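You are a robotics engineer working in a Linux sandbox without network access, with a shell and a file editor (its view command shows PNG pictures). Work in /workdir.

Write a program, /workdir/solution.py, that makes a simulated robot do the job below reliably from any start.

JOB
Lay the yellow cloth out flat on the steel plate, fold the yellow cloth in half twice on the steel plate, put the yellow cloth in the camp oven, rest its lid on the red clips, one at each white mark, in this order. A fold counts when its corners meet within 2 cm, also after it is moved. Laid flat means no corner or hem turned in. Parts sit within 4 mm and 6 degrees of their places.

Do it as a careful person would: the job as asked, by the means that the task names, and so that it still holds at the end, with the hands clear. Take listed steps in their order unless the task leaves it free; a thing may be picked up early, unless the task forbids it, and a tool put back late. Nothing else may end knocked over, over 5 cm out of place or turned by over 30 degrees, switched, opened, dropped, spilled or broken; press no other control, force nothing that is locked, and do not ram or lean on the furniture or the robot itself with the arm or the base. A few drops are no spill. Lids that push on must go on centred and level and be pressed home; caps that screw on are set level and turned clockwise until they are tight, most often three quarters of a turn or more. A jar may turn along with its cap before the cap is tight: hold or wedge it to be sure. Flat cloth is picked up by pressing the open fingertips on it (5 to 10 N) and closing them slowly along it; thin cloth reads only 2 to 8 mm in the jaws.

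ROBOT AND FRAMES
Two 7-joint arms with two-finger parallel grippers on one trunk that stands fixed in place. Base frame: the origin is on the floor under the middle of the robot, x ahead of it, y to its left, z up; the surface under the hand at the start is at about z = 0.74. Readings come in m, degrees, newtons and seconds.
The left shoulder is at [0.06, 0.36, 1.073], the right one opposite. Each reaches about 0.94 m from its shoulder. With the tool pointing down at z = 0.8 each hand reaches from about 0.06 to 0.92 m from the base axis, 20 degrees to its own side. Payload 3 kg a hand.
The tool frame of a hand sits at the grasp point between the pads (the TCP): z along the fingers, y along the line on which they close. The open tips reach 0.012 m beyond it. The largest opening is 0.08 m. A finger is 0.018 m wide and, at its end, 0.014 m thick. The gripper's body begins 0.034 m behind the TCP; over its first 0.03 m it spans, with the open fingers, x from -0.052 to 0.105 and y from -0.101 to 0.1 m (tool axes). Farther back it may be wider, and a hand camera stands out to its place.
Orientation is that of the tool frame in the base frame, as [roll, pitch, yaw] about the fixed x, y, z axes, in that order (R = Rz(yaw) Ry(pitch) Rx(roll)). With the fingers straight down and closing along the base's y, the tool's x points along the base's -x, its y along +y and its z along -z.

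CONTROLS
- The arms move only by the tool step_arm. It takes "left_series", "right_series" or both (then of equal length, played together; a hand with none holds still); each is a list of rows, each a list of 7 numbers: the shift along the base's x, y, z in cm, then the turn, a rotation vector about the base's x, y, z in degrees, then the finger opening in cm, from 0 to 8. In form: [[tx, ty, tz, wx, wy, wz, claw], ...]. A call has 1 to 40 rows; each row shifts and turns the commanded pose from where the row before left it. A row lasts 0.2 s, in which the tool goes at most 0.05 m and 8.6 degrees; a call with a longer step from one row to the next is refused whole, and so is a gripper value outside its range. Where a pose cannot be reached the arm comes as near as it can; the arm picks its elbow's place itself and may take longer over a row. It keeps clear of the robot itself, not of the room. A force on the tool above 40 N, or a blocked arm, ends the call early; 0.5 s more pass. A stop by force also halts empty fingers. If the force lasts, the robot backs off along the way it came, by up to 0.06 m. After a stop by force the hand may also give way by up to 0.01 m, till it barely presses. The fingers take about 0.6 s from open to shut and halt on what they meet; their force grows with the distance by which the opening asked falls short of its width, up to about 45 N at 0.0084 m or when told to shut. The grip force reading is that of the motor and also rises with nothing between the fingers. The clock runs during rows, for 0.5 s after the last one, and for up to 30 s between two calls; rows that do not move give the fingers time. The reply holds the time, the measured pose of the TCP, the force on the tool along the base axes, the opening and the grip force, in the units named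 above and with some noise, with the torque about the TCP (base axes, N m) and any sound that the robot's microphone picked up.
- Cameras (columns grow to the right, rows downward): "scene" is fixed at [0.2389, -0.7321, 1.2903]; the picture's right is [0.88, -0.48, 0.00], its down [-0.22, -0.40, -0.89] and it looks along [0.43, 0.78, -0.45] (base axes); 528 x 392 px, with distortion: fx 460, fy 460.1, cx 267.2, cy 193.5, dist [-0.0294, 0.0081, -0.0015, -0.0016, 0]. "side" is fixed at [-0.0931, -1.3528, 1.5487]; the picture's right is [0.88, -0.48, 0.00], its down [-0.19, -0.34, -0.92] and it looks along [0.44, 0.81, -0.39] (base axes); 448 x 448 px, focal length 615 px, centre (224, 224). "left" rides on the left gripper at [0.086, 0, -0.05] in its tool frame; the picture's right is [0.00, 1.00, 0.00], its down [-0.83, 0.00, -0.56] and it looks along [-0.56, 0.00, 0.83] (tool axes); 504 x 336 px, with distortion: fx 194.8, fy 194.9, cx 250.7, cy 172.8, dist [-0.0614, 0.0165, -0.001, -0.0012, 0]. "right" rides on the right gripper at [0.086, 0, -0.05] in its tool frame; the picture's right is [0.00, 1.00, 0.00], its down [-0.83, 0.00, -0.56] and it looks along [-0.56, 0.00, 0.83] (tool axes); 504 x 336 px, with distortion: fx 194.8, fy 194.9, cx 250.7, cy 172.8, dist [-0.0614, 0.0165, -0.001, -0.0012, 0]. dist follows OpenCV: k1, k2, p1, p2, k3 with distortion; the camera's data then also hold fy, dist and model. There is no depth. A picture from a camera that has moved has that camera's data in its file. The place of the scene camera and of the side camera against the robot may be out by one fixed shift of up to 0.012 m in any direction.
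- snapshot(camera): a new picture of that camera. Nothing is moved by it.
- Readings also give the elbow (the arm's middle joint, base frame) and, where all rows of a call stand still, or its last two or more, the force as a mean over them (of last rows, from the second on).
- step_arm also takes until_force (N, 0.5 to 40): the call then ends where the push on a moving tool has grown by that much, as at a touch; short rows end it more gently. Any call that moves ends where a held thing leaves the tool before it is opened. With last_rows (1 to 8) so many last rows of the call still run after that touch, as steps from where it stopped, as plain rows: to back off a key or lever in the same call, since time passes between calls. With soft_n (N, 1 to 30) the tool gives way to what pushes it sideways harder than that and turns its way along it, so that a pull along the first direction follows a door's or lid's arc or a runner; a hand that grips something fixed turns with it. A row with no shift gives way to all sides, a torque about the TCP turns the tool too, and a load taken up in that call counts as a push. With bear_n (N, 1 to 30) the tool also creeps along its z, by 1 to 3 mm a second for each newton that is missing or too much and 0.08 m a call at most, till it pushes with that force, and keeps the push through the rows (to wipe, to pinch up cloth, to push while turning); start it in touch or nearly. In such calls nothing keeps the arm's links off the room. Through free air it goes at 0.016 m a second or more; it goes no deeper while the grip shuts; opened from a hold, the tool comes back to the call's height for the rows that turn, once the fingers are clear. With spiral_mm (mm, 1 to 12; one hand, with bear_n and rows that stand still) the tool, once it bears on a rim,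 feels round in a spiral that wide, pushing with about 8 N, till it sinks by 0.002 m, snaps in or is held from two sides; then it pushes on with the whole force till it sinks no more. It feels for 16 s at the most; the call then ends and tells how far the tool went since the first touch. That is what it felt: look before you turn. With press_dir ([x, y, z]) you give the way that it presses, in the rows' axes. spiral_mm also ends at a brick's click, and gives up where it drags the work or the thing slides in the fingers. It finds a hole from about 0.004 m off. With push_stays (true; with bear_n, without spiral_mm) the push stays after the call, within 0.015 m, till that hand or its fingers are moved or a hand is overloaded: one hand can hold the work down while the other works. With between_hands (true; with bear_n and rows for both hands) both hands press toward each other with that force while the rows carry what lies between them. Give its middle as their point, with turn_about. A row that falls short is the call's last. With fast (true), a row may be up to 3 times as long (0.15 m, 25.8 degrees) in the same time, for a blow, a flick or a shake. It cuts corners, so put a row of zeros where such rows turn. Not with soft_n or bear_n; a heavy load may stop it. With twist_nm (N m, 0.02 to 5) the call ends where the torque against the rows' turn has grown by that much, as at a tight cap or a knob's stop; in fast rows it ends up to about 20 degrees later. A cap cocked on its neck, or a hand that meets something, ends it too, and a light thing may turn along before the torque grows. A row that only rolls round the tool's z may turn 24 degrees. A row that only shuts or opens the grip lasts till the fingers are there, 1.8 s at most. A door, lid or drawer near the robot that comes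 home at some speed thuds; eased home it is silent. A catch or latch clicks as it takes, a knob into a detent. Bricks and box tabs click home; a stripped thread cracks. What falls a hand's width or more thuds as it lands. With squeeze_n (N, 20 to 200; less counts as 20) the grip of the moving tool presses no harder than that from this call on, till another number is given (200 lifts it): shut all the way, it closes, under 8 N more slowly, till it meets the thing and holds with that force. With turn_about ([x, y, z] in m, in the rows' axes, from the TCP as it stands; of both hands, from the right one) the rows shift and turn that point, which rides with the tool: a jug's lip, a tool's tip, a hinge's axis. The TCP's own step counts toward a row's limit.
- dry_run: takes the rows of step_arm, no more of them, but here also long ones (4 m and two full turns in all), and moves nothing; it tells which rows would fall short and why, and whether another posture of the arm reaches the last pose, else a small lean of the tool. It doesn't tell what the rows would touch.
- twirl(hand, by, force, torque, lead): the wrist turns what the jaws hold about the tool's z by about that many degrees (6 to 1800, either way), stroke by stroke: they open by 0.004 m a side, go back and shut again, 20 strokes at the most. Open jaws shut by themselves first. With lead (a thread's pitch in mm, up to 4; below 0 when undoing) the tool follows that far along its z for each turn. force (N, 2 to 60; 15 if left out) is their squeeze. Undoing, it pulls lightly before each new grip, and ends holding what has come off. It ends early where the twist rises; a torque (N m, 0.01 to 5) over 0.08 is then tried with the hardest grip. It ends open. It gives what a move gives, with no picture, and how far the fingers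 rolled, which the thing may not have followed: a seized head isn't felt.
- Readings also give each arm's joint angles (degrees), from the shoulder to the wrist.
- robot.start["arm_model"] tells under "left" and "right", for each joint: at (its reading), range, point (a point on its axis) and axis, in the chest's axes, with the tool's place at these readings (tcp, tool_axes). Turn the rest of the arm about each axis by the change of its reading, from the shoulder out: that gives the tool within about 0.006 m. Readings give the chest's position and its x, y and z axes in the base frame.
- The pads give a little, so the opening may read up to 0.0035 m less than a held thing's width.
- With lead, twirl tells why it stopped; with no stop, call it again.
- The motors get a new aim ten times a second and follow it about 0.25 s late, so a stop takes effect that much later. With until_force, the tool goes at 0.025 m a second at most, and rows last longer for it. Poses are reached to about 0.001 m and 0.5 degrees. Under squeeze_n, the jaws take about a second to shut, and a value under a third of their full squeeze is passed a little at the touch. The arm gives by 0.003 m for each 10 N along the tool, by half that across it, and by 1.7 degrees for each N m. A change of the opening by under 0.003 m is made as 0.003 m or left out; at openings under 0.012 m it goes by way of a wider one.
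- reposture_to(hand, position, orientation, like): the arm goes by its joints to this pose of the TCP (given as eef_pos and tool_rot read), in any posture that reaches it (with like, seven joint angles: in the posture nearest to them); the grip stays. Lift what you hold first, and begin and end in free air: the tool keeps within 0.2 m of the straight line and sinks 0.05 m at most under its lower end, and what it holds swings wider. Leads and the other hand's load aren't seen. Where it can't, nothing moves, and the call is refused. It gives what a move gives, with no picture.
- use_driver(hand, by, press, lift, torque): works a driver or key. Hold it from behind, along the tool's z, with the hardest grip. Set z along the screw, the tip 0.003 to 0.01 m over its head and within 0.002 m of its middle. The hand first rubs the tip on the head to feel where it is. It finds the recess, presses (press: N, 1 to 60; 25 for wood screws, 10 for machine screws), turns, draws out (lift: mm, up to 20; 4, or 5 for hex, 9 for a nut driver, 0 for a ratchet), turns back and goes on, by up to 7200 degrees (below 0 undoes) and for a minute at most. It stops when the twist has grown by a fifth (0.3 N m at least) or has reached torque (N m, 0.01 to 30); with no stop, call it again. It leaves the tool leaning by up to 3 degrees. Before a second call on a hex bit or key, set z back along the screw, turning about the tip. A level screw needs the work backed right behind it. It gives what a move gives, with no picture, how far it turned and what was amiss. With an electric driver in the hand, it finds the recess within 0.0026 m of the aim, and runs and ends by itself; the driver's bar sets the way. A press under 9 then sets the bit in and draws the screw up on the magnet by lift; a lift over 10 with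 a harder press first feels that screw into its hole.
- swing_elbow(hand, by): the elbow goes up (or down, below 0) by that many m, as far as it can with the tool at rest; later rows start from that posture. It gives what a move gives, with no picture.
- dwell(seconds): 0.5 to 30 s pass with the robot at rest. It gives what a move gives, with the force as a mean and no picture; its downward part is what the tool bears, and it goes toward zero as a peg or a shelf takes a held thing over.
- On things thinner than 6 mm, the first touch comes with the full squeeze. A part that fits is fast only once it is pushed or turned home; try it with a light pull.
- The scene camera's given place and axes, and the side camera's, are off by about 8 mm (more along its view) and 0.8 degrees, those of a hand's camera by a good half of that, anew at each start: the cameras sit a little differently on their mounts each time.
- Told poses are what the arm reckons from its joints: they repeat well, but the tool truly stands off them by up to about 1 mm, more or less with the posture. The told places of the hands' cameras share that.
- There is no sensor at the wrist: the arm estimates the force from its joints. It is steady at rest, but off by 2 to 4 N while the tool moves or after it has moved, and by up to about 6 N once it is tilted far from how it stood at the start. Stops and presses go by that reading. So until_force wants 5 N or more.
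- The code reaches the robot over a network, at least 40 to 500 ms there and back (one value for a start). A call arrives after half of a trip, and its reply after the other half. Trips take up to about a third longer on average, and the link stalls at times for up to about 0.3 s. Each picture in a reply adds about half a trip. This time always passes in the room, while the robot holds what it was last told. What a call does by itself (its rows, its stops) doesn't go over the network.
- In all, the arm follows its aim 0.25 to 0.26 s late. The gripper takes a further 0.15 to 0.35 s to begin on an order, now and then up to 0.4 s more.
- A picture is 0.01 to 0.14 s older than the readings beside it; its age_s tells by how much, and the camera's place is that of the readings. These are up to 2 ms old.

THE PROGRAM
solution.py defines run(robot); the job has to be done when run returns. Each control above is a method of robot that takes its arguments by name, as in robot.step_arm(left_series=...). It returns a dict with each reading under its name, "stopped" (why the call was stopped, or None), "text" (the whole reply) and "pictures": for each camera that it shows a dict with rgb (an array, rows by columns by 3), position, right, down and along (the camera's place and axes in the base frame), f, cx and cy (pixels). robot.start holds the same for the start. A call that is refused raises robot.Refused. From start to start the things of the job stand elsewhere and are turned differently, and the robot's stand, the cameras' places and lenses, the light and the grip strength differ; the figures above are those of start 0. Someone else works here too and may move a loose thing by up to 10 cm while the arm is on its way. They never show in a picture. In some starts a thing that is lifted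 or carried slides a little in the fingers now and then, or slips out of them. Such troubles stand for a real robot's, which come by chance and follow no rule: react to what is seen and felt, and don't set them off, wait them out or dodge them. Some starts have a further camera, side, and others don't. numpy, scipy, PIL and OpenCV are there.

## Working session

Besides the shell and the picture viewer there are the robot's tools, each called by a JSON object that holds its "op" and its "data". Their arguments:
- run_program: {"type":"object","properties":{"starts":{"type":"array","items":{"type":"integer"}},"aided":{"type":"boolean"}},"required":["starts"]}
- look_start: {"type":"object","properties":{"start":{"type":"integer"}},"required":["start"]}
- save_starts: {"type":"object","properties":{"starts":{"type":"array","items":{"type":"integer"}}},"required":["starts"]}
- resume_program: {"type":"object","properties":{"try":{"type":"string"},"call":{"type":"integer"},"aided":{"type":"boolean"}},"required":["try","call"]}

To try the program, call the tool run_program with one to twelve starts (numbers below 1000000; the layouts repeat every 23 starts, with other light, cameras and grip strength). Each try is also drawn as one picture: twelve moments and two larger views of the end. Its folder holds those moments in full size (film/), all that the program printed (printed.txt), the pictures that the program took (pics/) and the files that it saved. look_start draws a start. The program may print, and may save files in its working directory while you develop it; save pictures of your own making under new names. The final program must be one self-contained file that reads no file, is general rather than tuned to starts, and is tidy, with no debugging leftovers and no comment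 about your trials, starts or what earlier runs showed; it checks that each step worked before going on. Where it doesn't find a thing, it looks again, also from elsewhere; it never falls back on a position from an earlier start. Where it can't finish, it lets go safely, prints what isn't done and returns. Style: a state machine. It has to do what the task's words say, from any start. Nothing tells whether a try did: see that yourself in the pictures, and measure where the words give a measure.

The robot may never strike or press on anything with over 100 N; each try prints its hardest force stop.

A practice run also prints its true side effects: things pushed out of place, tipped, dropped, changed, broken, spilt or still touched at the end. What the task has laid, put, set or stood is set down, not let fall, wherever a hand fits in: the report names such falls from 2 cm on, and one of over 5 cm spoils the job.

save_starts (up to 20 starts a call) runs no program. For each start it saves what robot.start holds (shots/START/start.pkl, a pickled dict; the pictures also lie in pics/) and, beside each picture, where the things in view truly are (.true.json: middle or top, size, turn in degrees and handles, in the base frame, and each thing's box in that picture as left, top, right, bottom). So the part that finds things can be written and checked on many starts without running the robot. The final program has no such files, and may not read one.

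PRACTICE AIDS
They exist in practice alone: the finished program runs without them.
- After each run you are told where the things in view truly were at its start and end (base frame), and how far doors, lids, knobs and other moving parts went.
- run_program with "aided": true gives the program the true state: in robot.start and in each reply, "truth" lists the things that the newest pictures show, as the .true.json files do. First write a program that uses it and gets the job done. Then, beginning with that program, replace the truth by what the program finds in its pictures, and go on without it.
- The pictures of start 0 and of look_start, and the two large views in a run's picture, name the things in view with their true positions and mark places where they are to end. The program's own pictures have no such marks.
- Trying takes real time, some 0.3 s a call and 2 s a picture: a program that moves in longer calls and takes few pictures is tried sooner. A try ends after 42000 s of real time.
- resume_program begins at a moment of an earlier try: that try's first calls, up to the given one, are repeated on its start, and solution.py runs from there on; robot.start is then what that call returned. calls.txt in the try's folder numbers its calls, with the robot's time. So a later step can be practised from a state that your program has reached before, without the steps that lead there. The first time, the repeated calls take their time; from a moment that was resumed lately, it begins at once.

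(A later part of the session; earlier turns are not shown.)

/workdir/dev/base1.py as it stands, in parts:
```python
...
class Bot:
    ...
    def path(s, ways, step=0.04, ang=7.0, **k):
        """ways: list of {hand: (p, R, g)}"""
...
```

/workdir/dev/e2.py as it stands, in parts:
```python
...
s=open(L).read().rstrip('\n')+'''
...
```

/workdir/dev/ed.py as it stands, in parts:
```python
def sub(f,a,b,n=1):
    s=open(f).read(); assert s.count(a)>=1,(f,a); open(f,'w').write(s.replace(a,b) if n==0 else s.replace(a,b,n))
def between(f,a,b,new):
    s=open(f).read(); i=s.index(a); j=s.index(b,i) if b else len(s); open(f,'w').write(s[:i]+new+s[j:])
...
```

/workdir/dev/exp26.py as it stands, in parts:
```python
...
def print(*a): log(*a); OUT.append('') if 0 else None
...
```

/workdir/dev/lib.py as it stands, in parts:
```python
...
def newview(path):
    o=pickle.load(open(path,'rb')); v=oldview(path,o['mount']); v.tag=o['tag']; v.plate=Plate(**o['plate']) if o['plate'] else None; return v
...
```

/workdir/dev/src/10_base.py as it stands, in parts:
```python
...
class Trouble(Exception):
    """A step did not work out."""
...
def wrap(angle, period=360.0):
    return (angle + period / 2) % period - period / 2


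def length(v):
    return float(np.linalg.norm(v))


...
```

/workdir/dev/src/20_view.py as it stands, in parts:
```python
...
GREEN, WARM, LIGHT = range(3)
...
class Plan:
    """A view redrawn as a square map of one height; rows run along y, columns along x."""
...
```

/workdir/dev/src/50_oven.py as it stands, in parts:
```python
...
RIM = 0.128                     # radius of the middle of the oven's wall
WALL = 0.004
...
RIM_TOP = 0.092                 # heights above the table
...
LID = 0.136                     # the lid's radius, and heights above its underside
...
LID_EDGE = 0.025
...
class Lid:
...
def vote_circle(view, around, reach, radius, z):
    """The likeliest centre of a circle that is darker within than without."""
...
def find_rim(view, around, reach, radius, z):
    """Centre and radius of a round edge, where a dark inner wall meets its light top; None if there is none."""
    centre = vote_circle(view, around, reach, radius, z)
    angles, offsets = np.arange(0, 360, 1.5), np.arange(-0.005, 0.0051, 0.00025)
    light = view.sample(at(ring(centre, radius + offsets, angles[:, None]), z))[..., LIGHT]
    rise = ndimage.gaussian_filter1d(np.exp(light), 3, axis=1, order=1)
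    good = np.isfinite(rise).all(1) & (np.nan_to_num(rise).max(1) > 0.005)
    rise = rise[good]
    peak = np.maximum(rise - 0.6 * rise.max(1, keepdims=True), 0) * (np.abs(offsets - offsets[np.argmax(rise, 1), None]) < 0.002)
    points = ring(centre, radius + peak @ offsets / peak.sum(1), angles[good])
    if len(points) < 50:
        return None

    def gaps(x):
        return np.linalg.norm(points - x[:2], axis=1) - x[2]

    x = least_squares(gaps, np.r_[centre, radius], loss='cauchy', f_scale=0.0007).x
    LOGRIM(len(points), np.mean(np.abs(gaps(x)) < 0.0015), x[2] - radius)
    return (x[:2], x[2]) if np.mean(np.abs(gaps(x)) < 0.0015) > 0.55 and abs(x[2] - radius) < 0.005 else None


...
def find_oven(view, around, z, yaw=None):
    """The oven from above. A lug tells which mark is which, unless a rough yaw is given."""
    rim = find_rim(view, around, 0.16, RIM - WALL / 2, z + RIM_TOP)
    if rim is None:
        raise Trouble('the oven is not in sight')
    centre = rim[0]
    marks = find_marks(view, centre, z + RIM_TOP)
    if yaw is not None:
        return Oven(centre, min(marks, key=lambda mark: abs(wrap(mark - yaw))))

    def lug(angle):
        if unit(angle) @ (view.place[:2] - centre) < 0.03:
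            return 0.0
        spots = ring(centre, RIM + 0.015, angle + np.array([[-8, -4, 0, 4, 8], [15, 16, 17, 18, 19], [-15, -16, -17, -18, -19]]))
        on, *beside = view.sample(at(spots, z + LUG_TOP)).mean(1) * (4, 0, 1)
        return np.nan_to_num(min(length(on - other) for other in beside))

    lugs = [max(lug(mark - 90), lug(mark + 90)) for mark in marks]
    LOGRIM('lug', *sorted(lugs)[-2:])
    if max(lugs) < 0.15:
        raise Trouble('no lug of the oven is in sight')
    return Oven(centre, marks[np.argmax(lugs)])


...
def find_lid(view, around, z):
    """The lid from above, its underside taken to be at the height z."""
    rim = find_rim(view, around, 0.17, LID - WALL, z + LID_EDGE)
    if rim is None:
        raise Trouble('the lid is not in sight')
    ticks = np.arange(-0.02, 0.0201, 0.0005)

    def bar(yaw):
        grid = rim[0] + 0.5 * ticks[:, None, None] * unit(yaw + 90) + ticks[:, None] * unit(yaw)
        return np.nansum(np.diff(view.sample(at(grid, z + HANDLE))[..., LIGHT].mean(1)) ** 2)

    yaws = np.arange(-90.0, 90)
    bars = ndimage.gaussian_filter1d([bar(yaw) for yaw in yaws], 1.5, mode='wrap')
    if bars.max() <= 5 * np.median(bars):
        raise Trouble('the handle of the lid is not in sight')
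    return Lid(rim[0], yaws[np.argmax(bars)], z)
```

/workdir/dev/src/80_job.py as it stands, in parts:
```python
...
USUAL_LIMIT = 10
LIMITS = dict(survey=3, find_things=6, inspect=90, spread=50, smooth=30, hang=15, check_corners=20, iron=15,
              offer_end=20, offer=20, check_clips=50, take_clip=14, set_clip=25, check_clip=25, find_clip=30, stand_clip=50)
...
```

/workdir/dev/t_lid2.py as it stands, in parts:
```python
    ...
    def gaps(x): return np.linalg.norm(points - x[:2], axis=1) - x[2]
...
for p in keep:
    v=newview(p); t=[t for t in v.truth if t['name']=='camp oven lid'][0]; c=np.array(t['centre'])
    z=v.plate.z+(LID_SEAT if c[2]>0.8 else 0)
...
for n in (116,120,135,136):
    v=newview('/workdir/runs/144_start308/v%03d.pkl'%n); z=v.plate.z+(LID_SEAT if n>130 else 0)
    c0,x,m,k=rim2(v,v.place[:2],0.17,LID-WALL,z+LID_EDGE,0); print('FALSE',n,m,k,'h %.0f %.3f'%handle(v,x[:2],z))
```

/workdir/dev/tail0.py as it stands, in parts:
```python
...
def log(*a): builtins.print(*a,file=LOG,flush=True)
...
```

```bash
cd /workdir/dev; python3 - <<'EOF'
from ed import *
between(O,'def vote_circle','def find_rim','''def vote_circle(view, around, reach, radius, z):
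    """The likeliest centre of a round wall of this inner radius: dark within, light on top, and the green table without."""
    step = 0.002
    plan = Plan(view, around, reach + radius + 0.01, z, step)
    ticks = np.arange(-int(radius / step) - 5, int(radius / step) + 6) * step
    spokes = np.dstack(np.meshgrid(ticks, ticks))
    radii = np.maximum(np.linalg.norm(spokes, axis=2, keepdims=True), step)
    score = 0
    for channel, edge, steep in ((LIGHT, radius, 0.06), (GREEN, radius + WALL, 0.035)):
        slope = np.nan_to_num(np.dstack(np.gradient(cv2.GaussianBlur(plan.colours[..., channel], (5, 5), 0.9))[::-1]))
        slope /= np.maximum(np.linalg.norm(slope, axis=2, keepdims=True), steep)
        band = np.exp(-((radii - edge) / 0.002) ** 2)
        kernel = np.float32(spokes / radii * band / band.sum())
        score += sum(cv2.filter2D(slope[..., k], -1, kernel[..., k], borderType=cv2.BORDER_CONSTANT) for k in (0, 1))
    score[np.linalg.norm(plan.xy - around, axis=2) > reach] = -2
    return plan.xy[np.unravel_index(np.argmax(score), score.shape)]


''')
EOF
cat ed.py; sed -n 44,70p src/50_oven.py; python3 t_lid2.py | sort -n | awk 'NR<=26 || NR%8==0'
```

```text
def sub(f,a,b,n=1):
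    s=open(f).read(); assert s.count(a)>=1,(f,a); open(f,'w').write(s.replace(a,b) if n==0 else s.replace(a,b,n))
def between(f,a,b,new):
    s=open(f).read(); i=s.index(a); j=s.index(b,i) if b else len(s); open(f,'w').write(s[:i]+new+s[j:])
B='src/10_base.py'; C='src/40_cloth.py'; O='src/50_oven.py'; A='src/60_arms.py'; L='src/70_laundry.py'; F='src/75_fitter.py'; J='src/80_job.py'


def vote_circle(view, around, reach, radius, z):
    """The likeliest centre of a round wall of this inner radius: dark within, light on top, and the green table without."""
    step = 0.002
    plan = Plan(view, around, reach + radius + 0.01, z, step)
    ticks = np.arange(-int(radius / step) - 5, int(radius / step) + 6) * step
    spokes = np.dstack(np.meshgrid(ticks, ticks))
    radii = np.maximum(np.linalg.norm(spokes, axis=2, keepdims=True), step)
    score = 0
    for channel, edge, steep in ((LIGHT, radius, 0.06), (GREEN, radius + WALL, 0.035)):
        slope = np.nan_to_num(np.dstack(np.gradient(cv2.GaussianBlur(plan.colours[..., channel], (5, 5), 0.9))[::-1]))
        slope /= np.maximum(np.linalg.norm(slope, axis=2, keepdims=True), steep)
        band = np.exp(-((radii - edge) / 0.002) ** 2)
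        kernel = np.float32(spokes / radii * band / band.sum())
        score += sum(cv2.filter2D(slope[..., k], -1, kernel[..., k], borderType=cv2.BORDER_CONSTANT) for k in (0, 1))
    score[np.linalg.norm(plan.xy - around, axis=2) > reach] = -2
    return plan.xy[np.unravel_index(np.argmax(score), score.shape)]


def find_rim(view, around, reach, radius, z):
    """Centre and radius of a round edge, where a dark inner wall meets its light top; None if there is none."""
    centre = vote_circle(view, around, reach, radius, z)
    angles, offsets = np.arange(0, 360, 1.5), np.arange(-0.005, 0.0051, 0.00025)
    light = view.sample(at(ring(centre, radius + offsets, angles[:, None]), z))[..., LIGHT]
    rise = ndimage.gaussian_filter1d(np.exp(light), 3, axis=1, order=1)
    good = np.isfinite(rise).all(1) & (np.nan_to_num(rise).max(1) > 0.005)
FALSE 116 101 55 h 3 0.007
FALSE 120 93 54 h 3 0.007
FALSE 135 131 71 h 8 0.015
FALSE 136 128 69 h 9 0.015
0.60 144_start308/v106 fetch l 112 197 119 r0.2 vote [-3. -0.] fit [-1.7 -1.1] h 29 0.010
0.67 144_start308/v101 fetch l 52 214 144 r-0.2 vote [-3. -0.] fit [-2.1 -0.8] h 45 0.014
0.70 134_start211/v073 fetch l 24 200 140 r0.6 vote [-1. -0.] fit [-0.7  0.3] h 24 0.005
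0.72 134_start211/v078 fetch l 110 201 145 r-1.4 vote [-1.  2.] fit [-1.5  2.5] h 38 0.011
0.72 134_start211/v079 fetch l 24 205 147 r0.7 vote [-1. -0.] fit [-0.5 -0.7] h 33 0.006
0.74 144_start304/v060 fetch l 44 218 162 r0.7 vote [-3. -0.] fit [-1.   0.1] h 55 0.015
0.75 144_start308/v107 fetch l 54 212 160 r-1.3 vote [-3. -0.] fit [-3.8 -0.8] h 46 0.014
0.77 134_start202/v068 fetch l 39 222 172 r0.2 vote [-1. -2.] fit [-0.2 -0.6] h 28 0.009
0.78 134_start211/v072 fetch l 78 161 125 r0.4 vote [-1. -0.] fit [-0.5 -0. ] h 78 0.017
0.79 134_start200/v068 fetch l 98 208 165 r1.2 vote [-1.  2.] fit [0.5 1.1] h 88 0.028
0.79 134_start203/v061 fetch l 75 190 151 r0.7 vote [-1. -0.] fit [ 0.7 -0.6] h 87 0.019
0.80 144_start305/v178 fetch l 43 205 165 r-0.1 vote [-1. -2.] fit [-0.5 -1.6] h 24 0.006
0.81 134_start203/v062 fetch l 21 200 163 r0.7 vote [-1. -2.] fit [ 0.8 -0.8] h 86 0.010
0.81 134_start208/v094 fetch l 47 203 165 r0.9 vote [-1. -2.] fit [-0.3 -1.1] h 35 0.004
0.81 144_start304/v061 fetch l 2 193 157 r0.8 vote [-1. -2.] fit [-0.7 -0.7] h 25 0.009
0.83 134_start202/v067 fetch l 91 173 144 r0.3 vote [-1. -2.] fit [-0.2 -0.7] h 102 0.024
0.84 144_start313/v061 fetch l 38 213 178 r0.6 vote [ 1. -0.] fit [1.  0.7] h 59 0.013
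0.86 144_start309/v062 fetch l 26 217 186 r1.2 vote [-1. -0.] fit [-0.6  0.5] h 30 0.015
0.87 144_start308/v100 fetch l 104 148 129 r0.3 vote [-1. -0.] fit [-1.7 -0.5] h 47 0.014
0.88 134_start200/v069 fetch l 37 227 199 r0.9 vote [-1.  2.] fit [0.3 0.9] h 73 0.015
0.90 144_start313/v060 fetch l 88 157 142 r0.9 vote [1. 2.] fit [1.6 1. ] h 70 0.013
0.91 134_start211/v084 fetch l 119 142 129 r1.0 vote [-1. -0.] fit [ 0.6 -0.2] h 127 0.022
0.92 134_start208/v095 fetch l 3 205 189 r0.8 vote [-1. -2.] fit [-0.5 -0.9] h 133 0.011
0.94 144_start304/v064 check r 1 211 199 r1.3 vote [ 1. -2.] fit [ 0.7 -1.4] h 27 0.008
0.97 144_start311/v077 check r 3 219 213 r1.2 vote [ 1. -0.] fit [ 1.1 -0.4] h 181 0.024
0.98 134_start209/v066 fetch l 3 186 183 r-0.4 vote [-1. -0.] fit [-0.8 -0.9] h 127 0.013
0.99 134_start207/v063 fetch l 50 202 199 r0.7 vote [-1.  2.] fit [-0.6  0.9] h 202 0.016
1.00 134_start200/v073 check r 2 218 217 r1.2 vote [-3.  2.] fit [-2.3  1.3] h 122 0.024
1.00 134_start207/v062 fetch l 101 160 160 r0.8 vote [-1.  2.] fit [-0.7  0.8] h 173 0.014
1.00 144_start306/v079 fetch l 1 207 207 r0.8 vote [-1. -0.] fit [-0.  -0.4] h 242 0.022
1.00 144_start309/v066 check r 2 209 209 r1.0 vote [-1. -0.] fit [-0.2 -0.9] h 100 0.018
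1.00 144_start314/v061 fetch l 2 212 212 r0.8 vote [-1. -2.] fit [-0.7 -1.8] h 178 0.045
```

```bash
cd /workdir/dev; python3 - <<'EOF'
from ed import *
sub(O,"""    if len(points) < 50:
        return None
""","""    if len(points) < 80:
        return None
""")
sub(O,"""    return (x[:2], x[2]) if np.mean(np.abs(gaps(x)) < 0.0015) > 0.55 and abs(x[2] - radius) < 0.005 else None""",
"""    return x[:2] if np.sum(np.abs(gaps(x)) < 0.0015) > max(80, len(points) / 2) and abs(x[2] - radius) < 0.005 else None""")
sub(O,'''"""Centre and radius of a round edge, where''','''"""The centre of a round edge, where''')
sub(O,"""    rim = find_rim(view, around, 0.16, RIM - WALL / 2, z + RIM_TOP)
    if rim is None:
        raise Trouble('the oven is not in sight')
    centre = rim[0]
""","""    centre = find_rim(view, around, 0.16, RIM - WALL / 2, z + RIM_TOP)
    if centre is None:
        raise Trouble('the oven is not in sight')
""")
sub(O,"""    rim = find_rim(view, around, 0.17, LID - WALL, z + LID_EDGE)
    if rim is None:""","""    centre = find_rim(view, around, 0.17, LID - WALL, z + LID_EDGE)
    if centre is None:""")
sub(O,"grid = rim[0] + 0.5","grid = centre + 0.5")
sub(O,"return Lid(rim[0],","return Lid(centre,")
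sub(O,"bars.max() <= 5 * np.median(bars)","bars.max() <= 12 * np.median(bars)")
EOF
grep -n "find_rim" src/*.py
cat > t_oven.py <<'EOF'
import lib
from lib import *
import re,os
from multiprocessing import Pool
rows=[]
for f in sorted(glob.glob('/workdir/runs/1[2-4][45]_start*/log.txt')):
    for l in open(f):
        m=re.match(r'look (\d+) (find_things|draw_oven|check_clips|stow|check_stowed|rest_lid) right',l)
        if m:
            p=os.path.dirname(f)+'/v%03d.pkl'%int(m.group(1))
            if os.path.exists(p): rows.append(p)
def one(p):
    v=newview(p); t=[t for t in v.truth if t['name']=='camp oven']
    if not t or not v.plate: return
    t=t[0]; c=np.array(t['centre'])
    if length(v.place[:2]-c[:2])>0.1: return
    R=[0,0,0]
    def LOGRIM(*a):
        if not isinstance(a[0],str): R[:]=a
    lib.LOGRIM=LOGRIM
    try: o=find_oven(v,c[:2]+[0.01,-0.01],v.plate.z,None if v.tag=='find_things' else t['yaw']); s='e %.1f %.1f y %.1f'%(*1000*(o.centre-c[:2]),wrap(o.yaw-t['yaw']))
    except Trouble as e: s=str(e)
    return '%d %.2f %s %s %.0f %s'%(R[0]*R[1],R[1],p[14:-4],v.tag,1000*length(v.place[:2]-c[:2]),s)
with Pool(6) as P: out=[o for o in P.map(one,rows) if o]
print(len(out)); out.sort(key=lambda s:int(s.split()[0])); print('\n'.join(out[:14])); print('\n'.join(o for o in out[14:] if ' e ' not in o))
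E=np.array([[float(x) for x in o.split(' e ')[1].replace('y','').split()] for o in out if ' e ' in o]); print(np.abs(E).max(0),E.std(0))
EOF
nproc; python3 t_oven.py
```

```text
src/50_oven.py:64:def find_rim(view, around, reach, radius, z):
src/50_oven.py:101:    centre = find_rim(view, around, 0.16, RIM - WALL / 2, z + RIM_TOP)
src/50_oven.py:195:    centre = find_rim(view, around, 0.17, LID - WALL, z + LID_EDGE)
2
377
159 0.83 144_start308/v118 rest_lid 61 e -1.6 -0.7 y 0.5
163 0.92 144_start308/v119 rest_lid 62 e -1.4 -0.5 y 0.2
164 0.85 144_start308/v120 rest_lid 61 e -1.6 -0.3 y 0.5
171 0.91 134_start209/v067 rest_lid 2 e -0.3 0.4 y -0.5
172 0.92 134_start202/v039 check_stowed 4 e 0.4 0.0 y -0.2
179 0.93 134_start207/v065 rest_lid 8 e -1.2 0.4 y -0.2
182 0.85 134_start210/v061 check_clips 76 e 0.2 -0.3 y 0.5
183 0.86 134_start202/v058 check_clips 58 e -0.1 -0.2 y 0.2
183 0.86 134_start207/v058 check_clips 63 e -1.4 0.5 y 0.0
183 0.84 144_start304/v062 rest_lid 3 e 0.4 -1.3 y 0.2
186 0.83 134_start200/v071 rest_lid 1 e -2.8 1.0 y 0.5
186 0.78 134_start211/v071 check_clips 57 e -1.3 -0.3 y 0.5
186 0.85 144_start305/v180 rest_lid 7 e -1.9 -0.3 y -0.2
187 0.89 134_start204/v060 check_clips 59 e -0.1 2.3 y -0.2
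188 0.87 134_start207/v009 find_things 70 no lug of the oven is in sight
194 0.90 144_start309/v009 find_things 63 no lug of the oven is in sight
196 0.91 134_start210/v009 find_things 84 no lug of the oven is in sight
198 0.90 134_start202/v009 find_things 51 no lug of the oven is in sight
198 0.91 144_start308/v009 find_things 61 no lug of the oven is in sight
199 0.95 124_start9/v009 find_things 60 no lug of the oven is in sight
200 0.93 124_start3/v009 find_things 77 no lug of the oven is in sight
203 0.92 134_start205/v009 find_things 47 no lug of the oven is in sight
205 0.92 124_start0/v009 find_things 70 no lug of the oven is in sight
208 0.94 125_start21/v009 find_things 43 no lug of the oven is in sight
209 0.93 124_start10/v009 find_things 64 no lug of the oven is in sight
211 0.88 134_start211/v009 find_things 30 no lug of the oven is in sight
211 0.93 144_start313/v009 find_things 40 no lug of the oven is in sight
213 0.93 125_start13/v009 find_things 28 no lug of the oven is in sight
215 0.96 144_start312/v009 find_things 25 no lug of the oven is in sight
216 0.93 125_start23/v009 find_things 71 no lug of the oven is in sight
217 0.94 125_start18/v009 find_things 47 no lug of the oven is in sight
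218 0.92 125_start12/v009 find_things 32 no lug of the oven is in sight
219 0.94 124_start11/v009 find_things 28 no lug of the oven is in sight
220 0.92 134_start200/v009 find_things 30 no lug of the oven is in sight
220 0.92 144_start311/v009 find_things 26 no lug of the oven is in sight
221 0.94 125_start16/v009 find_things 32 no lug of the oven is in sight
225 0.95 144_start310/v009 find_things 23 no lug of the oven is in sight
228 0.97 144_start315/v009 find_things 31 no lug of the oven is in sight
[2.8 3.4 0.5] [0.87583025 0.90939654 0.30728331]
```

```bash
cd /workdir/dev; cat src/70_laundry.py
```

```text
# ---------------------------------------------------------------- handling the cloth

STRIP_HOME = (-0.113, 0.04)     # the place on the plate of the cloth folded once
STRIP_LANE = 0.015              # the v along which it is folded again
STRIP_END = 0.0155              # how far its end is to stand out over the table's edge for that
STACK_END = 0.025               # and that of the cloth folded twice, to be taken to the oven
HEM_SIDE = 0.025                # it is taken so far to the left of its middle, toward its four corners
NARROW = 0.15                   # closer together than this, both hands turn their cameras outward


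class Laundry:
    """What the hands do to the cloth. Places are given in the plate's axes u and v."""

    def __init__(self, arms, plate):
        self.arms, self.plate = arms, plate
        self.obstacles = []     # centre and radius of what the right hand has to keep clear of
        self.outward = False    # whether the right hand's camera points away from the left hand
        self.felt_z = plate.z   # the plate's height as last felt through the cloth

    def spot(self, u, v, height):
        return at(self.plate.point(u, v), self.plate.z + height)

    def aside(self, hand):
        return Pose(self.spot(-0.2, -0.03 + 0.33 * SIDE[hand], 0.25))

    def pair(self, middle, spacing, yaw=0.0, pitch=0.0, roll=0.0, opening=None):
        """Both hands side by side across the heading yaw, their fingers closing along it; roll lowers the left one."""
        swing = tipped(yaw, pitch) @ tipped(yaw - 90, roll)
        across = swing @ at(unit(yaw + 90), 0) * spacing / 2
        if self.outward:
            lean = np.interp(spacing, (CLOSEST, 0.105, NARROW), (20, 13, 10))
            right = tool(yaw + 90, np.interp(spacing, (0.13, NARROW), (20, 10)))
        else:
            lean = np.interp(spacing, (NARROW, 0.18), (15, 10))
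            right = tool(yaw - 90, -lean)
        return {'left': Pose(middle + across, swing @ tool(yaw - 90, lean), opening),
                'right': Pose(middle - across, swing @ right, opening)}

    def see(self, around=None):
        """Look down on the cloth, by default on the plate."""
        around = self.plate.point(-0.02, 0.04) if around is None else around
        arm = around - [0.125, 0] - SHOULDER['left']
        place = SHOULDER['left'] + arm * np.clip(length(arm), 0.5, 0.78) / length(arm)
        self.arms.rise(HANDS, self.plate.z + 0.1)
        self.arms.move({'right': self.aside('right'), 'left': Pose(at(self.arms.tcp('left'), self.plate.z + 0.14))})
        self.arms.travel({'left': Pose(at(place, self.plate.z + 0.275), tool(-179, -34), 8)})
        self.arms.move({'left': Pose()}, {'left': Pose()})
        return Cloth(self.arms.look('left'), around, 0.28, self.plate)

    def approach(self, hand, pose):
        """Bring one hand to just over a pose, with the other one out of its way."""
        other = HANDS[hand == 'left']
        self.arms.move({other: self.aside(other)})
        self.arms.travel({hand: Pose(at(pose.place, self.plate.z + 0.14), pose.axes, pose.opening)})
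        self.arms.arrive({hand: Pose(at(pose.place, self.plate.z + 0.045), pose.axes)})

    def approach_pair(self, middle, spacing, yaw, opening):
        """Bring both hands to just over a pair of points; sharp angles are taken only low down, where the arms clear each other."""
        def way(height, spacing, yaw):
            return self.pair(at(middle, self.plate.z + height), spacing, yaw, opening=opening)

        mild = max(yaw, -45)
        start = way(0.22, spacing, mild)
        for hand, pose in start.items():
            pose.place = self.spot(-0.12, 0.02 + 0.17 * SIDE[hand], 0.22)
        self.arms.travel(start)
        self.arms.move(way(0.15, spacing + 0.04, mild), way(0.13, spacing, mild), way(0.11, spacing, yaw))
        self.arms.arrive(way(0.045, spacing, yaw))

    def press(self, hands, force):
        arms = self.arms
        high = {hand: Pose(at(arms.tcp(hand), self.plate.z + 0.018)) for hand in hands if arms.tcp(hand)[2] > self.plate.z + 0.02}
        if high:
            arms.move(high, step=0.02)
        arms.work(hands, [arms.opening[hands[0]]] * 7, bear_n=force)

    def pinch(self, hands, drift=None, force=7):
        """Press open fingers on the cloth and close them; with drift, the finger on that side stays where it is."""
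        arms, shift = self.arms, (0, 0, 0) if drift is None else at(drift * 0.0025, 0)
        self.press(hands, force)
        for _ in range(4):
            widest = 100 * max(arms.width(hand) for hand in hands)
            with suppress(Slipped):
                arms.work(hands, [*np.arange(widest - 0.5, 0.2, -0.5), 0], shift, bear_n=force)
                break
        arms.shut(hands, bear_n=force)
        self.check_hold(hands)

    def check_hold(self, hands):
        if not all(self.arms.holds(hand) for hand in hands):
            raise Slipped('the cloth is not in the fingers')

    def let_go(self, hands, shift):
        self.arms.work(hands, [1, 2, 3, 4, 5, 5], shift)

    def put_down(self):
        """Lower onto the plate whatever hangs from the hands, and open them."""
        arms, plate = self.arms, self.plate
        hands = [hand for hand in HANDS if arms.holds(hand)]
        if hands:
            middle = np.mean([arms.tcp(hand) for hand in hands], 0)
            if middle[2] > plate.z + 0.04 or plate.local(middle)[0] < plate.brink + 0.02:
                v = 0.04 if 'left' in hands else -0.03
                path = (at(middle, max(middle[2], plate.z + 0.24)), self.spot(-0.15, v, 0.26), self.spot(-0.075, v, 0.06))
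                with suppress(Trouble):
                    for hand in set(HANDS) - set(hands):
                        arms.move({hand: Pose(arms.tcp(hand) + 0.04 * UP, opening=4)}, {hand: self.aside(hand)})
                for point in path:
                    shift = point - np.mean([arms.tcp(hand) for hand in hands], 0)
                    with suppress(Trouble):
                        arms.move({hand: Pose(arms.tcp(hand) + shift) for hand in hands}, step=0.03)
        with suppress(Trouble):
            self.let_go(HANDS, (0, 0, 0.003))

    def slide(self, grip, goal, turn):
        """Press the left hand's open fingers on the cloth at grip, carry that point to goal and turn it."""
        start = min(-15, 45 - abs(turn) / 2) - turn / 2
        self.approach('left', Pose(grip, tool(start), 8))
        self.press(('left',), 6)
        goal = at(goal, self.arms.tcp('left')[2])
        self.felt_z = goal[2] - TIP - 0.001
        self.arms.move({'left': Pose(goal, tool(start + np.clip(turn, -60, 60)))}, {'left': Pose(goal, tool(start + turn))},
                       step=0.008, turn=4, bear_n=6)

    def corner_heights(self, box):
        """How high each corner stands, from how its outline shifts between two views to either side of this one."""
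        arms, middle, aside, tips = self.arms, self.arms.tcp('left'), 0.13, []
        for side in (1, -1):
            arms.move({'left': Pose(middle + at(side * aside * unit(self.plate.yaw + 90), 0))}, {'left': Pose()}, {'left': Pose()})
            view = arms.look('left')
            outline = Cloth(view, box.centre, 0.2, self.plate).outline
            tips.append([((outline - box.centre) @ box.diagonal(k)).max() for k in range(4)])
        return np.subtract(*tips) * (-1, -1, 1, 1) * (view.place[2] - self.plate.z) / (np.sqrt(2) * aside)

    def iron(self, corner, outward):
        """Brush a raised corner outward with the shut left fingers, just clear of the cloth, and press it down."""
        arms, arm = self.arms, corner - SHOULDER['left']
        yaw = heading(arm) + (90 if heading(arm) > -12 and length(arm) > 0.72 else -90)
        axes = tipped(heading(arm), np.interp(length(arm), (0.77, 0.85), (0, 18))) @ tool(yaw)

        def tips(inside):
            return corner - inside * outward - TIP * axes[:2, 2]

        self.approach('left', Pose(tips(0.06), axes, 0))
        self.press(('left',), 4)
        clear = arms.tcp('left')[2] + 0.004
        arms.move({'left': Pose(at(arms.tcp('left'), clear))}, {'left': Pose(at(tips(0.014), clear))}, step=0.008)
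        with suppress(Unreachable):
            arms.work(('left',), [0] * 5, bear_n=8)

    def hang_by_one(self, place, inward):
        """Pick the cloth up at one point and draw it onto the plate over the table's edge."""
        arms, edge, lane = self.arms, self.plate.brink, 0.065
        arm = place - SHOULDER['left']
        if length(arm) < PLUMB_REACH:
            yaw = -63 + wrap(heading(inward) + 90 + 63, 180)
            side = np.sign(unit(yaw - 90) @ inward)
            self.approach('left', Pose(place, tool(yaw), 4))
            self.pinch(('left',), inward)
        else:
            side = 1
            self.approach('left', Pose(place, tool(heading(arm), 30), 4))
            self.pinch(('left',))
        axes, v = tool(self.plate.yaw - 90 * side), self.plate.local(place)[1]
        arms.move({'left': Pose(at(arms.tcp('left'), self.plate.z + 0.16))},
                  {'left': Pose(self.spot(edge + 0.06, 0.85 * v, 0.34))},
                  {'left': Pose(self.spot(edge + 0.06, 0.35 * v + 0.65 * lane, 0.34), axes)}, step=0.04)
        arms.work(('left',), [0] * 2)
        if arms.width('left') < 0.0015:
            raise Slipped('too little of the cloth is in the fingers')
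        out = -0.08 if arms.width('left') < 0.0042 else 0.045     # a thick bunch may slip: it stays over the table
        arms.move(*[{'left': Pose(self.spot(edge + u, lane, height))}
                    for u, height in ((out, 0.33), (out, 0.26), (out + 0.03, 0.16), (out + 0.13, 0.1), (0.23, 0.05))],
                  {'left': Pose(self.spot(edge + 0.31, lane, 0.035), tipped(self.plate.yaw, 15) @ axes)}, step=0.035)
        self.let_go(('left',), (0, 0, 0.003))

    def turns_outward(self, grips):
        return grips.spacing < NARROW or wrap(grips.yaw - self.plate.yaw) < -8

    def can_take(self, grips, spare=0.0):
        """Whether both hands get at these grips on the plate, with so much to spare."""
        yaw, outward = wrap(grips.yaw - self.plate.yaw), self.turns_outward(grips)
        left, right = grips.points
        bulk = [right + (0.12 if outward else 0.04) * unit(grips.yaw - 90), right + 0.09 * unit(grips.yaw)]
        room = all(length(point - centre) > radius + spare for point in bulk for centre, radius in self.obstacles)
        reach = all(length(point - SHOULDER[hand]) < PLUMB_REACH - 0.01 - spare for hand, point in zip(HANDS, grips.points))
        on_plate = all(u > 0.018 + spare - self.plate.half[0] and abs(v) < self.plate.half[1] - 0.018 - spare
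                       for u, v in self.plate.local([left, right]))
        return room and reach and on_plate and -65 + 400 * spare < yaw < (5 if outward else 25) - 400 * spare

    def way_to_take(self, cloth, grips):
        """The least shift and turn of the cloth about its middle after which the grips can be taken; None if there is none."""
        def cost(move):
            return np.hypot(*move[:2]) + 0.0012 * abs(move[2])

        steps = np.arange(-0.12, 0.121, 0.015)
        for u, v, turn in sorted(product(steps, steps, range(-60, 61, 6)), key=cost):
            shift = self.plate.point(u, v) - self.plate.centre
            if self.can_take(grips.moved(cloth.centre, shift, turn), 0.014):
                return shift, turn
        return None

    def take_hem(self, grips):
        """Pinch a hem with both hands, lift it and pull it taut; returns the hands' spacing."""
        arms = self.arms
        self.outward = self.turns_outward(grips)
        self.approach_pair(grips.middle, grips.spacing, grips.yaw, 4)
        self.pinch(HANDS, unit(grips.yaw))
        middle = (arms.tcp('left') + arms.tcp('right')) / 2
        spacing = grips.spacing + 0.002
        high = self.spot(-0.14, 0.04, 0.22)
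        arms.move(self.pair(at(middle, self.plate.z + 0.08), spacing, grips.yaw), self.pair(high, spacing, self.plate.yaw), step=0.03)
        widest = CLOTH - np.maximum(grips.margins, 0.035).sum()
        if widest > spacing + 0.005:
            arms.move(self.pair(high, widest, self.plate.yaw), step=0.002, until_force=5)
            spacing = length(arms.tcp('left') - arms.tcp('right')) - 0.003
        self.check_hold(HANDS)
        return spacing

    def lane(self, overhang, spacing):
        """The v along which to carry a hem, so that the cloth lands on the plate and the right hand has room."""
        return max(0.02 - overhang, spacing / 2 - (0.005 if self.outward else 0.09))

    def draw_over_edge(self, spacing, overhang):
        """Hang the cloth beyond the table's edge and draw it onto the plate; its far hem comes to lie nearest."""
        def way(u, height, pitch=0, roll=0, yaw=0):
            return self.pair(self.spot(self.plate.brink + u, v, height), spacing, self.plate.yaw + yaw, pitch, roll)

        v, roll = self.lane(overhang, spacing), np.clip(200 * overhang, -15, 15)
        self.arms.move(way(0.05, 0.28, 0, roll), way(-0.05, 0.29, 0, roll), way(-0.06, 0.18, 0, roll), step=0.04)
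        self.check_hold(HANDS)
        self.arms.move(way(0.01, 0.13, 0, roll), way(0.14, 0.08, 5, roll / 2), way(0.21, 0.05, 15, 0, -4),
                       way(0.25, 0.034, 25, 0, -8), step=0.03)
        self.let_go(HANDS, (0, 0, 0.002))

    def lay_out(self, spacing, overhang):
        """Lift the cloth by its hem over the far side of the plate and lay it down toward the robot."""
        def way(u, height, pitch=0):
            return self.pair(self.spot(u, v, height), spacing, self.plate.yaw, pitch)

        arms, v = self.arms, self.lane(overhang, spacing)
        arms.move(way(-0.04, 0.25, 15), way(0.04, 0.275, 35), way(0.085, 0.27, 45), step=0.04)
        arms.move(way(0.1, 0.26, 50), step=0.007)
        arms.work(HANDS, [0] * 3)
        self.check_hold(HANDS)
        arms.move(way(0.095, 0.245, 50), way(0.035, 0.21, 35), step=0.02)
        arms.move(way(-0.045, 0.13, 15), way(-0.115, 0.06), way(-0.142, 0.04), way(-0.145, 0.019), step=0.03)
        arms.work(HANDS, [0] * 2, bear_n=3)
        arms.work(HANDS, np.arange(0.7, 4.8, 0.5), at(-0.0027 * unit(self.plate.yaw), 0), bear_n=3)

    def fold_square(self, box):
        """Lift the flat cloth by the line that halves it, and draw the two hanging halves onto the plate over the table's edge."""
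        def way(u, height, pitch=0):
            return self.pair(self.spot(u, STRIP_HOME[1], height), spacing, self.plate.yaw, pitch)

        arms, spacing, middle = self.arms, 0.2, box.centre - 0.0025 * unit(box.yaw)
        edge, crease = self.plate.brink, STRIP_HOME[0] + CLOTH / 4 - 0.0175
        self.outward = False
        self.approach_pair(middle, spacing, box.yaw, 3.5)
        self.pinch(HANDS)
        arms.move(self.pair(at(middle, self.plate.z + 0.11), spacing, box.yaw), way(STRIP_HOME[0], 0.17), step=0.02)
        self.check_hold(HANDS)
        arms.move(way(edge - 0.055, 0.165), way(edge - 0.055, 0.06), step=0.025)
        arms.move(way(edge + 0.03, 0.05), way(crease - 0.022, 0.04, 5), way(crease, 0.026, 5), step=0.02)
        arms.work(HANDS, [1, 2, 3, 3])
        arms.move(way(crease + 0.028, 0.028, 5), way(crease + 0.028, 0.05, 5), step=0.012)

    def end_pair(self, u, v, height, pitch, opening=0, turn=0):
        """Both hands at the strip's end, given by the tips of their nearer fingers; u counts from the table's edge."""
        yaw = self.plate.yaw + turn
        swing, across = tipped(yaw, pitch), at(0.053 * unit(yaw + 90), 0)
        middle = at(self.plate.point(self.plate.brink + u, v), self.felt_z + height) + swing @ at(opening / 200 * unit(yaw), TIP)
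        return {hand: Pose(middle + SIDE[hand] * across, swing @ tool(yaw - 90 * SIDE[hand], 15), opening) for hand in HANDS}

    def take_end(self, overhang, v, turn):
        """Raise the end of the strip that stands out over the table's edge with the nearer fingers, and take it by its faces."""
        def way(u, height, pitch=26, opening=8):
            return self.end_pair(u, v - 0.002, height, pitch, opening, turn)

        arms, u = self.arms, min(0.006 - overhang, -0.005)
        start = way(0, 0, 0)
        for hand, pose in start.items():
            pose.place = self.spot(-0.12, 0.02 + 0.17 * SIDE[hand], 0.22)
        arms.travel(start)
        arms.move(way(0.05, 0.15, 0), way(0, 0.08, 10), way(-0.03, 0.03), way(-0.03, -0.026), step=0.025, turn=5)
        arms.arrive(way(u, -0.026), step=0.008)
        arms.move(way(u, 0.011), way(u, 0.011), step=0.003)
        with suppress(Slipped):
            arms.move(way(u, 0.012, opening=0), step=0.002)
        arms.shut(HANDS)
        PIC(self, 'pinch')
        if not all(0.0019 < arms.width(hand) < 0.0031 for hand in HANDS):
            arms.move(way(u, 0.012, opening=3), way(-0.03, 0.012, opening=4), way(-0.02, 0.07, 10, 4), step=0.005)
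            raise Trouble('the fingers do not hold just the two layers')

    def free_end(self, v):
        """How far from the table's edge the free end of the held strip lies, and the v of its middle."""
        ends, sides = [], []
        for hand in HANDS:
            cloth = Cloth(self.arms.look(hand), self.plate.point(self.plate.brink + 0.08, v), 0.11, self.plate, self.plate.z + 0.001)
            ahead, aside = ((self.plate.local(cloth.outline) - (self.plate.brink, v)) * (1, SIDE[hand])).T
            own = (0.015 < aside) & (aside < 0.05)
            ends.append(np.median(ahead[own & (ahead < ahead[own].min() + 0.01)]) + BLUR)
            sides.append(SIDE[hand] * np.median(aside[(aside > 0.03) & (np.abs(ahead - ends[-1] - 0.025) < 0.012)]))
        LOGEND(self, v, ends, sides)
        return np.mean(ends), v + np.mean(sides)

    def fold_strip(self, v):
        """Hang the strip from its held end, draw its free end onto the plate, and lay the held end back on that."""
        def way(u, height, pitch=0, opening=0):
            return self.end_pair(u, v - 0.002, height, pitch, opening)

        arms = self.arms
        arms.move(way(0.01, 0.07, 20), way(0.03, 0.16, 10), way(0.02, 0.27, 5), step=0.02, turn=5)
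        self.check_hold(HANDS)
        arms.move(way(-0.055, 0.28), way(-0.055, 0.2), way(0.02, 0.15), way(0.1, 0.135), way(0.207, 0.135),
                  way(0.175, 0.128, 8), way(0.14, 0.105, 16), way(0.14, 0.105, 16), step=0.02, turn=5)
        self.check_hold(HANDS)
        end, v = self.free_end(v)
        arms.move(way(end + 0.06, 0.06, 24), step=0.012)
        arms.arrive(way(end + 0.015, 0.016, 26), step=0.008)
        PIC(self, 'placed')
        arms.move(*[way(end + u, 0.016, 26, opening) for u, opening in ((0.012, 1), (0.006, 2), (-0.004, 3))], step=0.002)
        arms.move(way(end - 0.01, 0.06, 15, 3), step=0.012)

    def take_overhang(self, v):
        """Take all layers by their faces where they stand out over the table's edge, and lift the cloth."""
        def tips(u, height, tilt, opening=None):
            axes = tipped(self.plate.yaw, tilt) @ tool(self.plate.yaw + 90)
            return {'right': Pose(self.spot(self.plate.brink + u, v + HEM_SIDE, height) - TIP * axes[:, 2], axes, opening)}

        arms = self.arms
        arms.move({'left': self.aside('left')})
        arms.travel(tips(0.02, 0.15, 0, 7))
        arms.move(tips(-0.02, 0.07, 50), tips(-0.035, 0.003, 50), step=0.03)
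        arms.arrive(tips(0.012, 0.001, 50), step=0.012)
        with suppress(Slipped):
            arms.move(tips(-0.003, 0.005, 50, 0), step=0.002)
        arms.shut(('right',))
        if arms.width('right') < 0.002:
            raise Slipped('not all layers of the cloth are in the fingers')
        arms.move(tips(0.02, 0.065, 38), tips(0.06, 0.13, 15), tips(0.09, 0.18, 0), step=0.015, turn=5)
        self.check_hold(('right',))

    def lay_in(self, oven):
        """Draw the hanging cloth over the rim and onto the oven's floor."""
        arms, across = self.arms, heading(oven.centre - SHOULDER['right']) - 78

        def way(ahead, height):
            place = oven.centre + ahead * unit(across) + HEM_SIDE * unit(across - 90)
            return {'right': Pose(at(place, self.plate.z + RIM_TOP + height), tool(across + 270))}

        arms.move(way(-0.19, 0.1), way(-0.18, 0.075), step=0.015, turn=5)
        self.check_hold(('right',))
        arms.move(way(-0.11, 0.05), way(-0.04, 0.003), way(-0.005, -0.02), way(0.033, -0.026), step=0.012)
        arms.work(('right',), [1, 2, 3, 4, 4])
        arms.rise(('right',), self.plate.z + RIM_TOP + 0.1)

    def take_out(self, oven):
        """Pinch the cloth in the middle of the oven and put it back on the plate."""
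        arms, axes = self.arms, tool(180, -15)

        def tips(height):
            return {'right': Pose(at(oven.centre, self.plate.z + OVEN_FLOOR + height) - TIP * axes[:, 2], axes, 4)}

        arms.travel(tips(0.13))
        arms.move(tips(0.012), step=0.005, until_force=10)
        arms.work(('right',), [4] * 5, bear_n=7)
        with suppress(Slipped):
            arms.work(('right',), np.arange(3.5, -0.1, -0.5), bear_n=7)
        arms.shut(('right',), bear_n=7)
        arms.rise(('right',), self.plate.z + RIM_TOP + 0.2)
        self.put_down()
```

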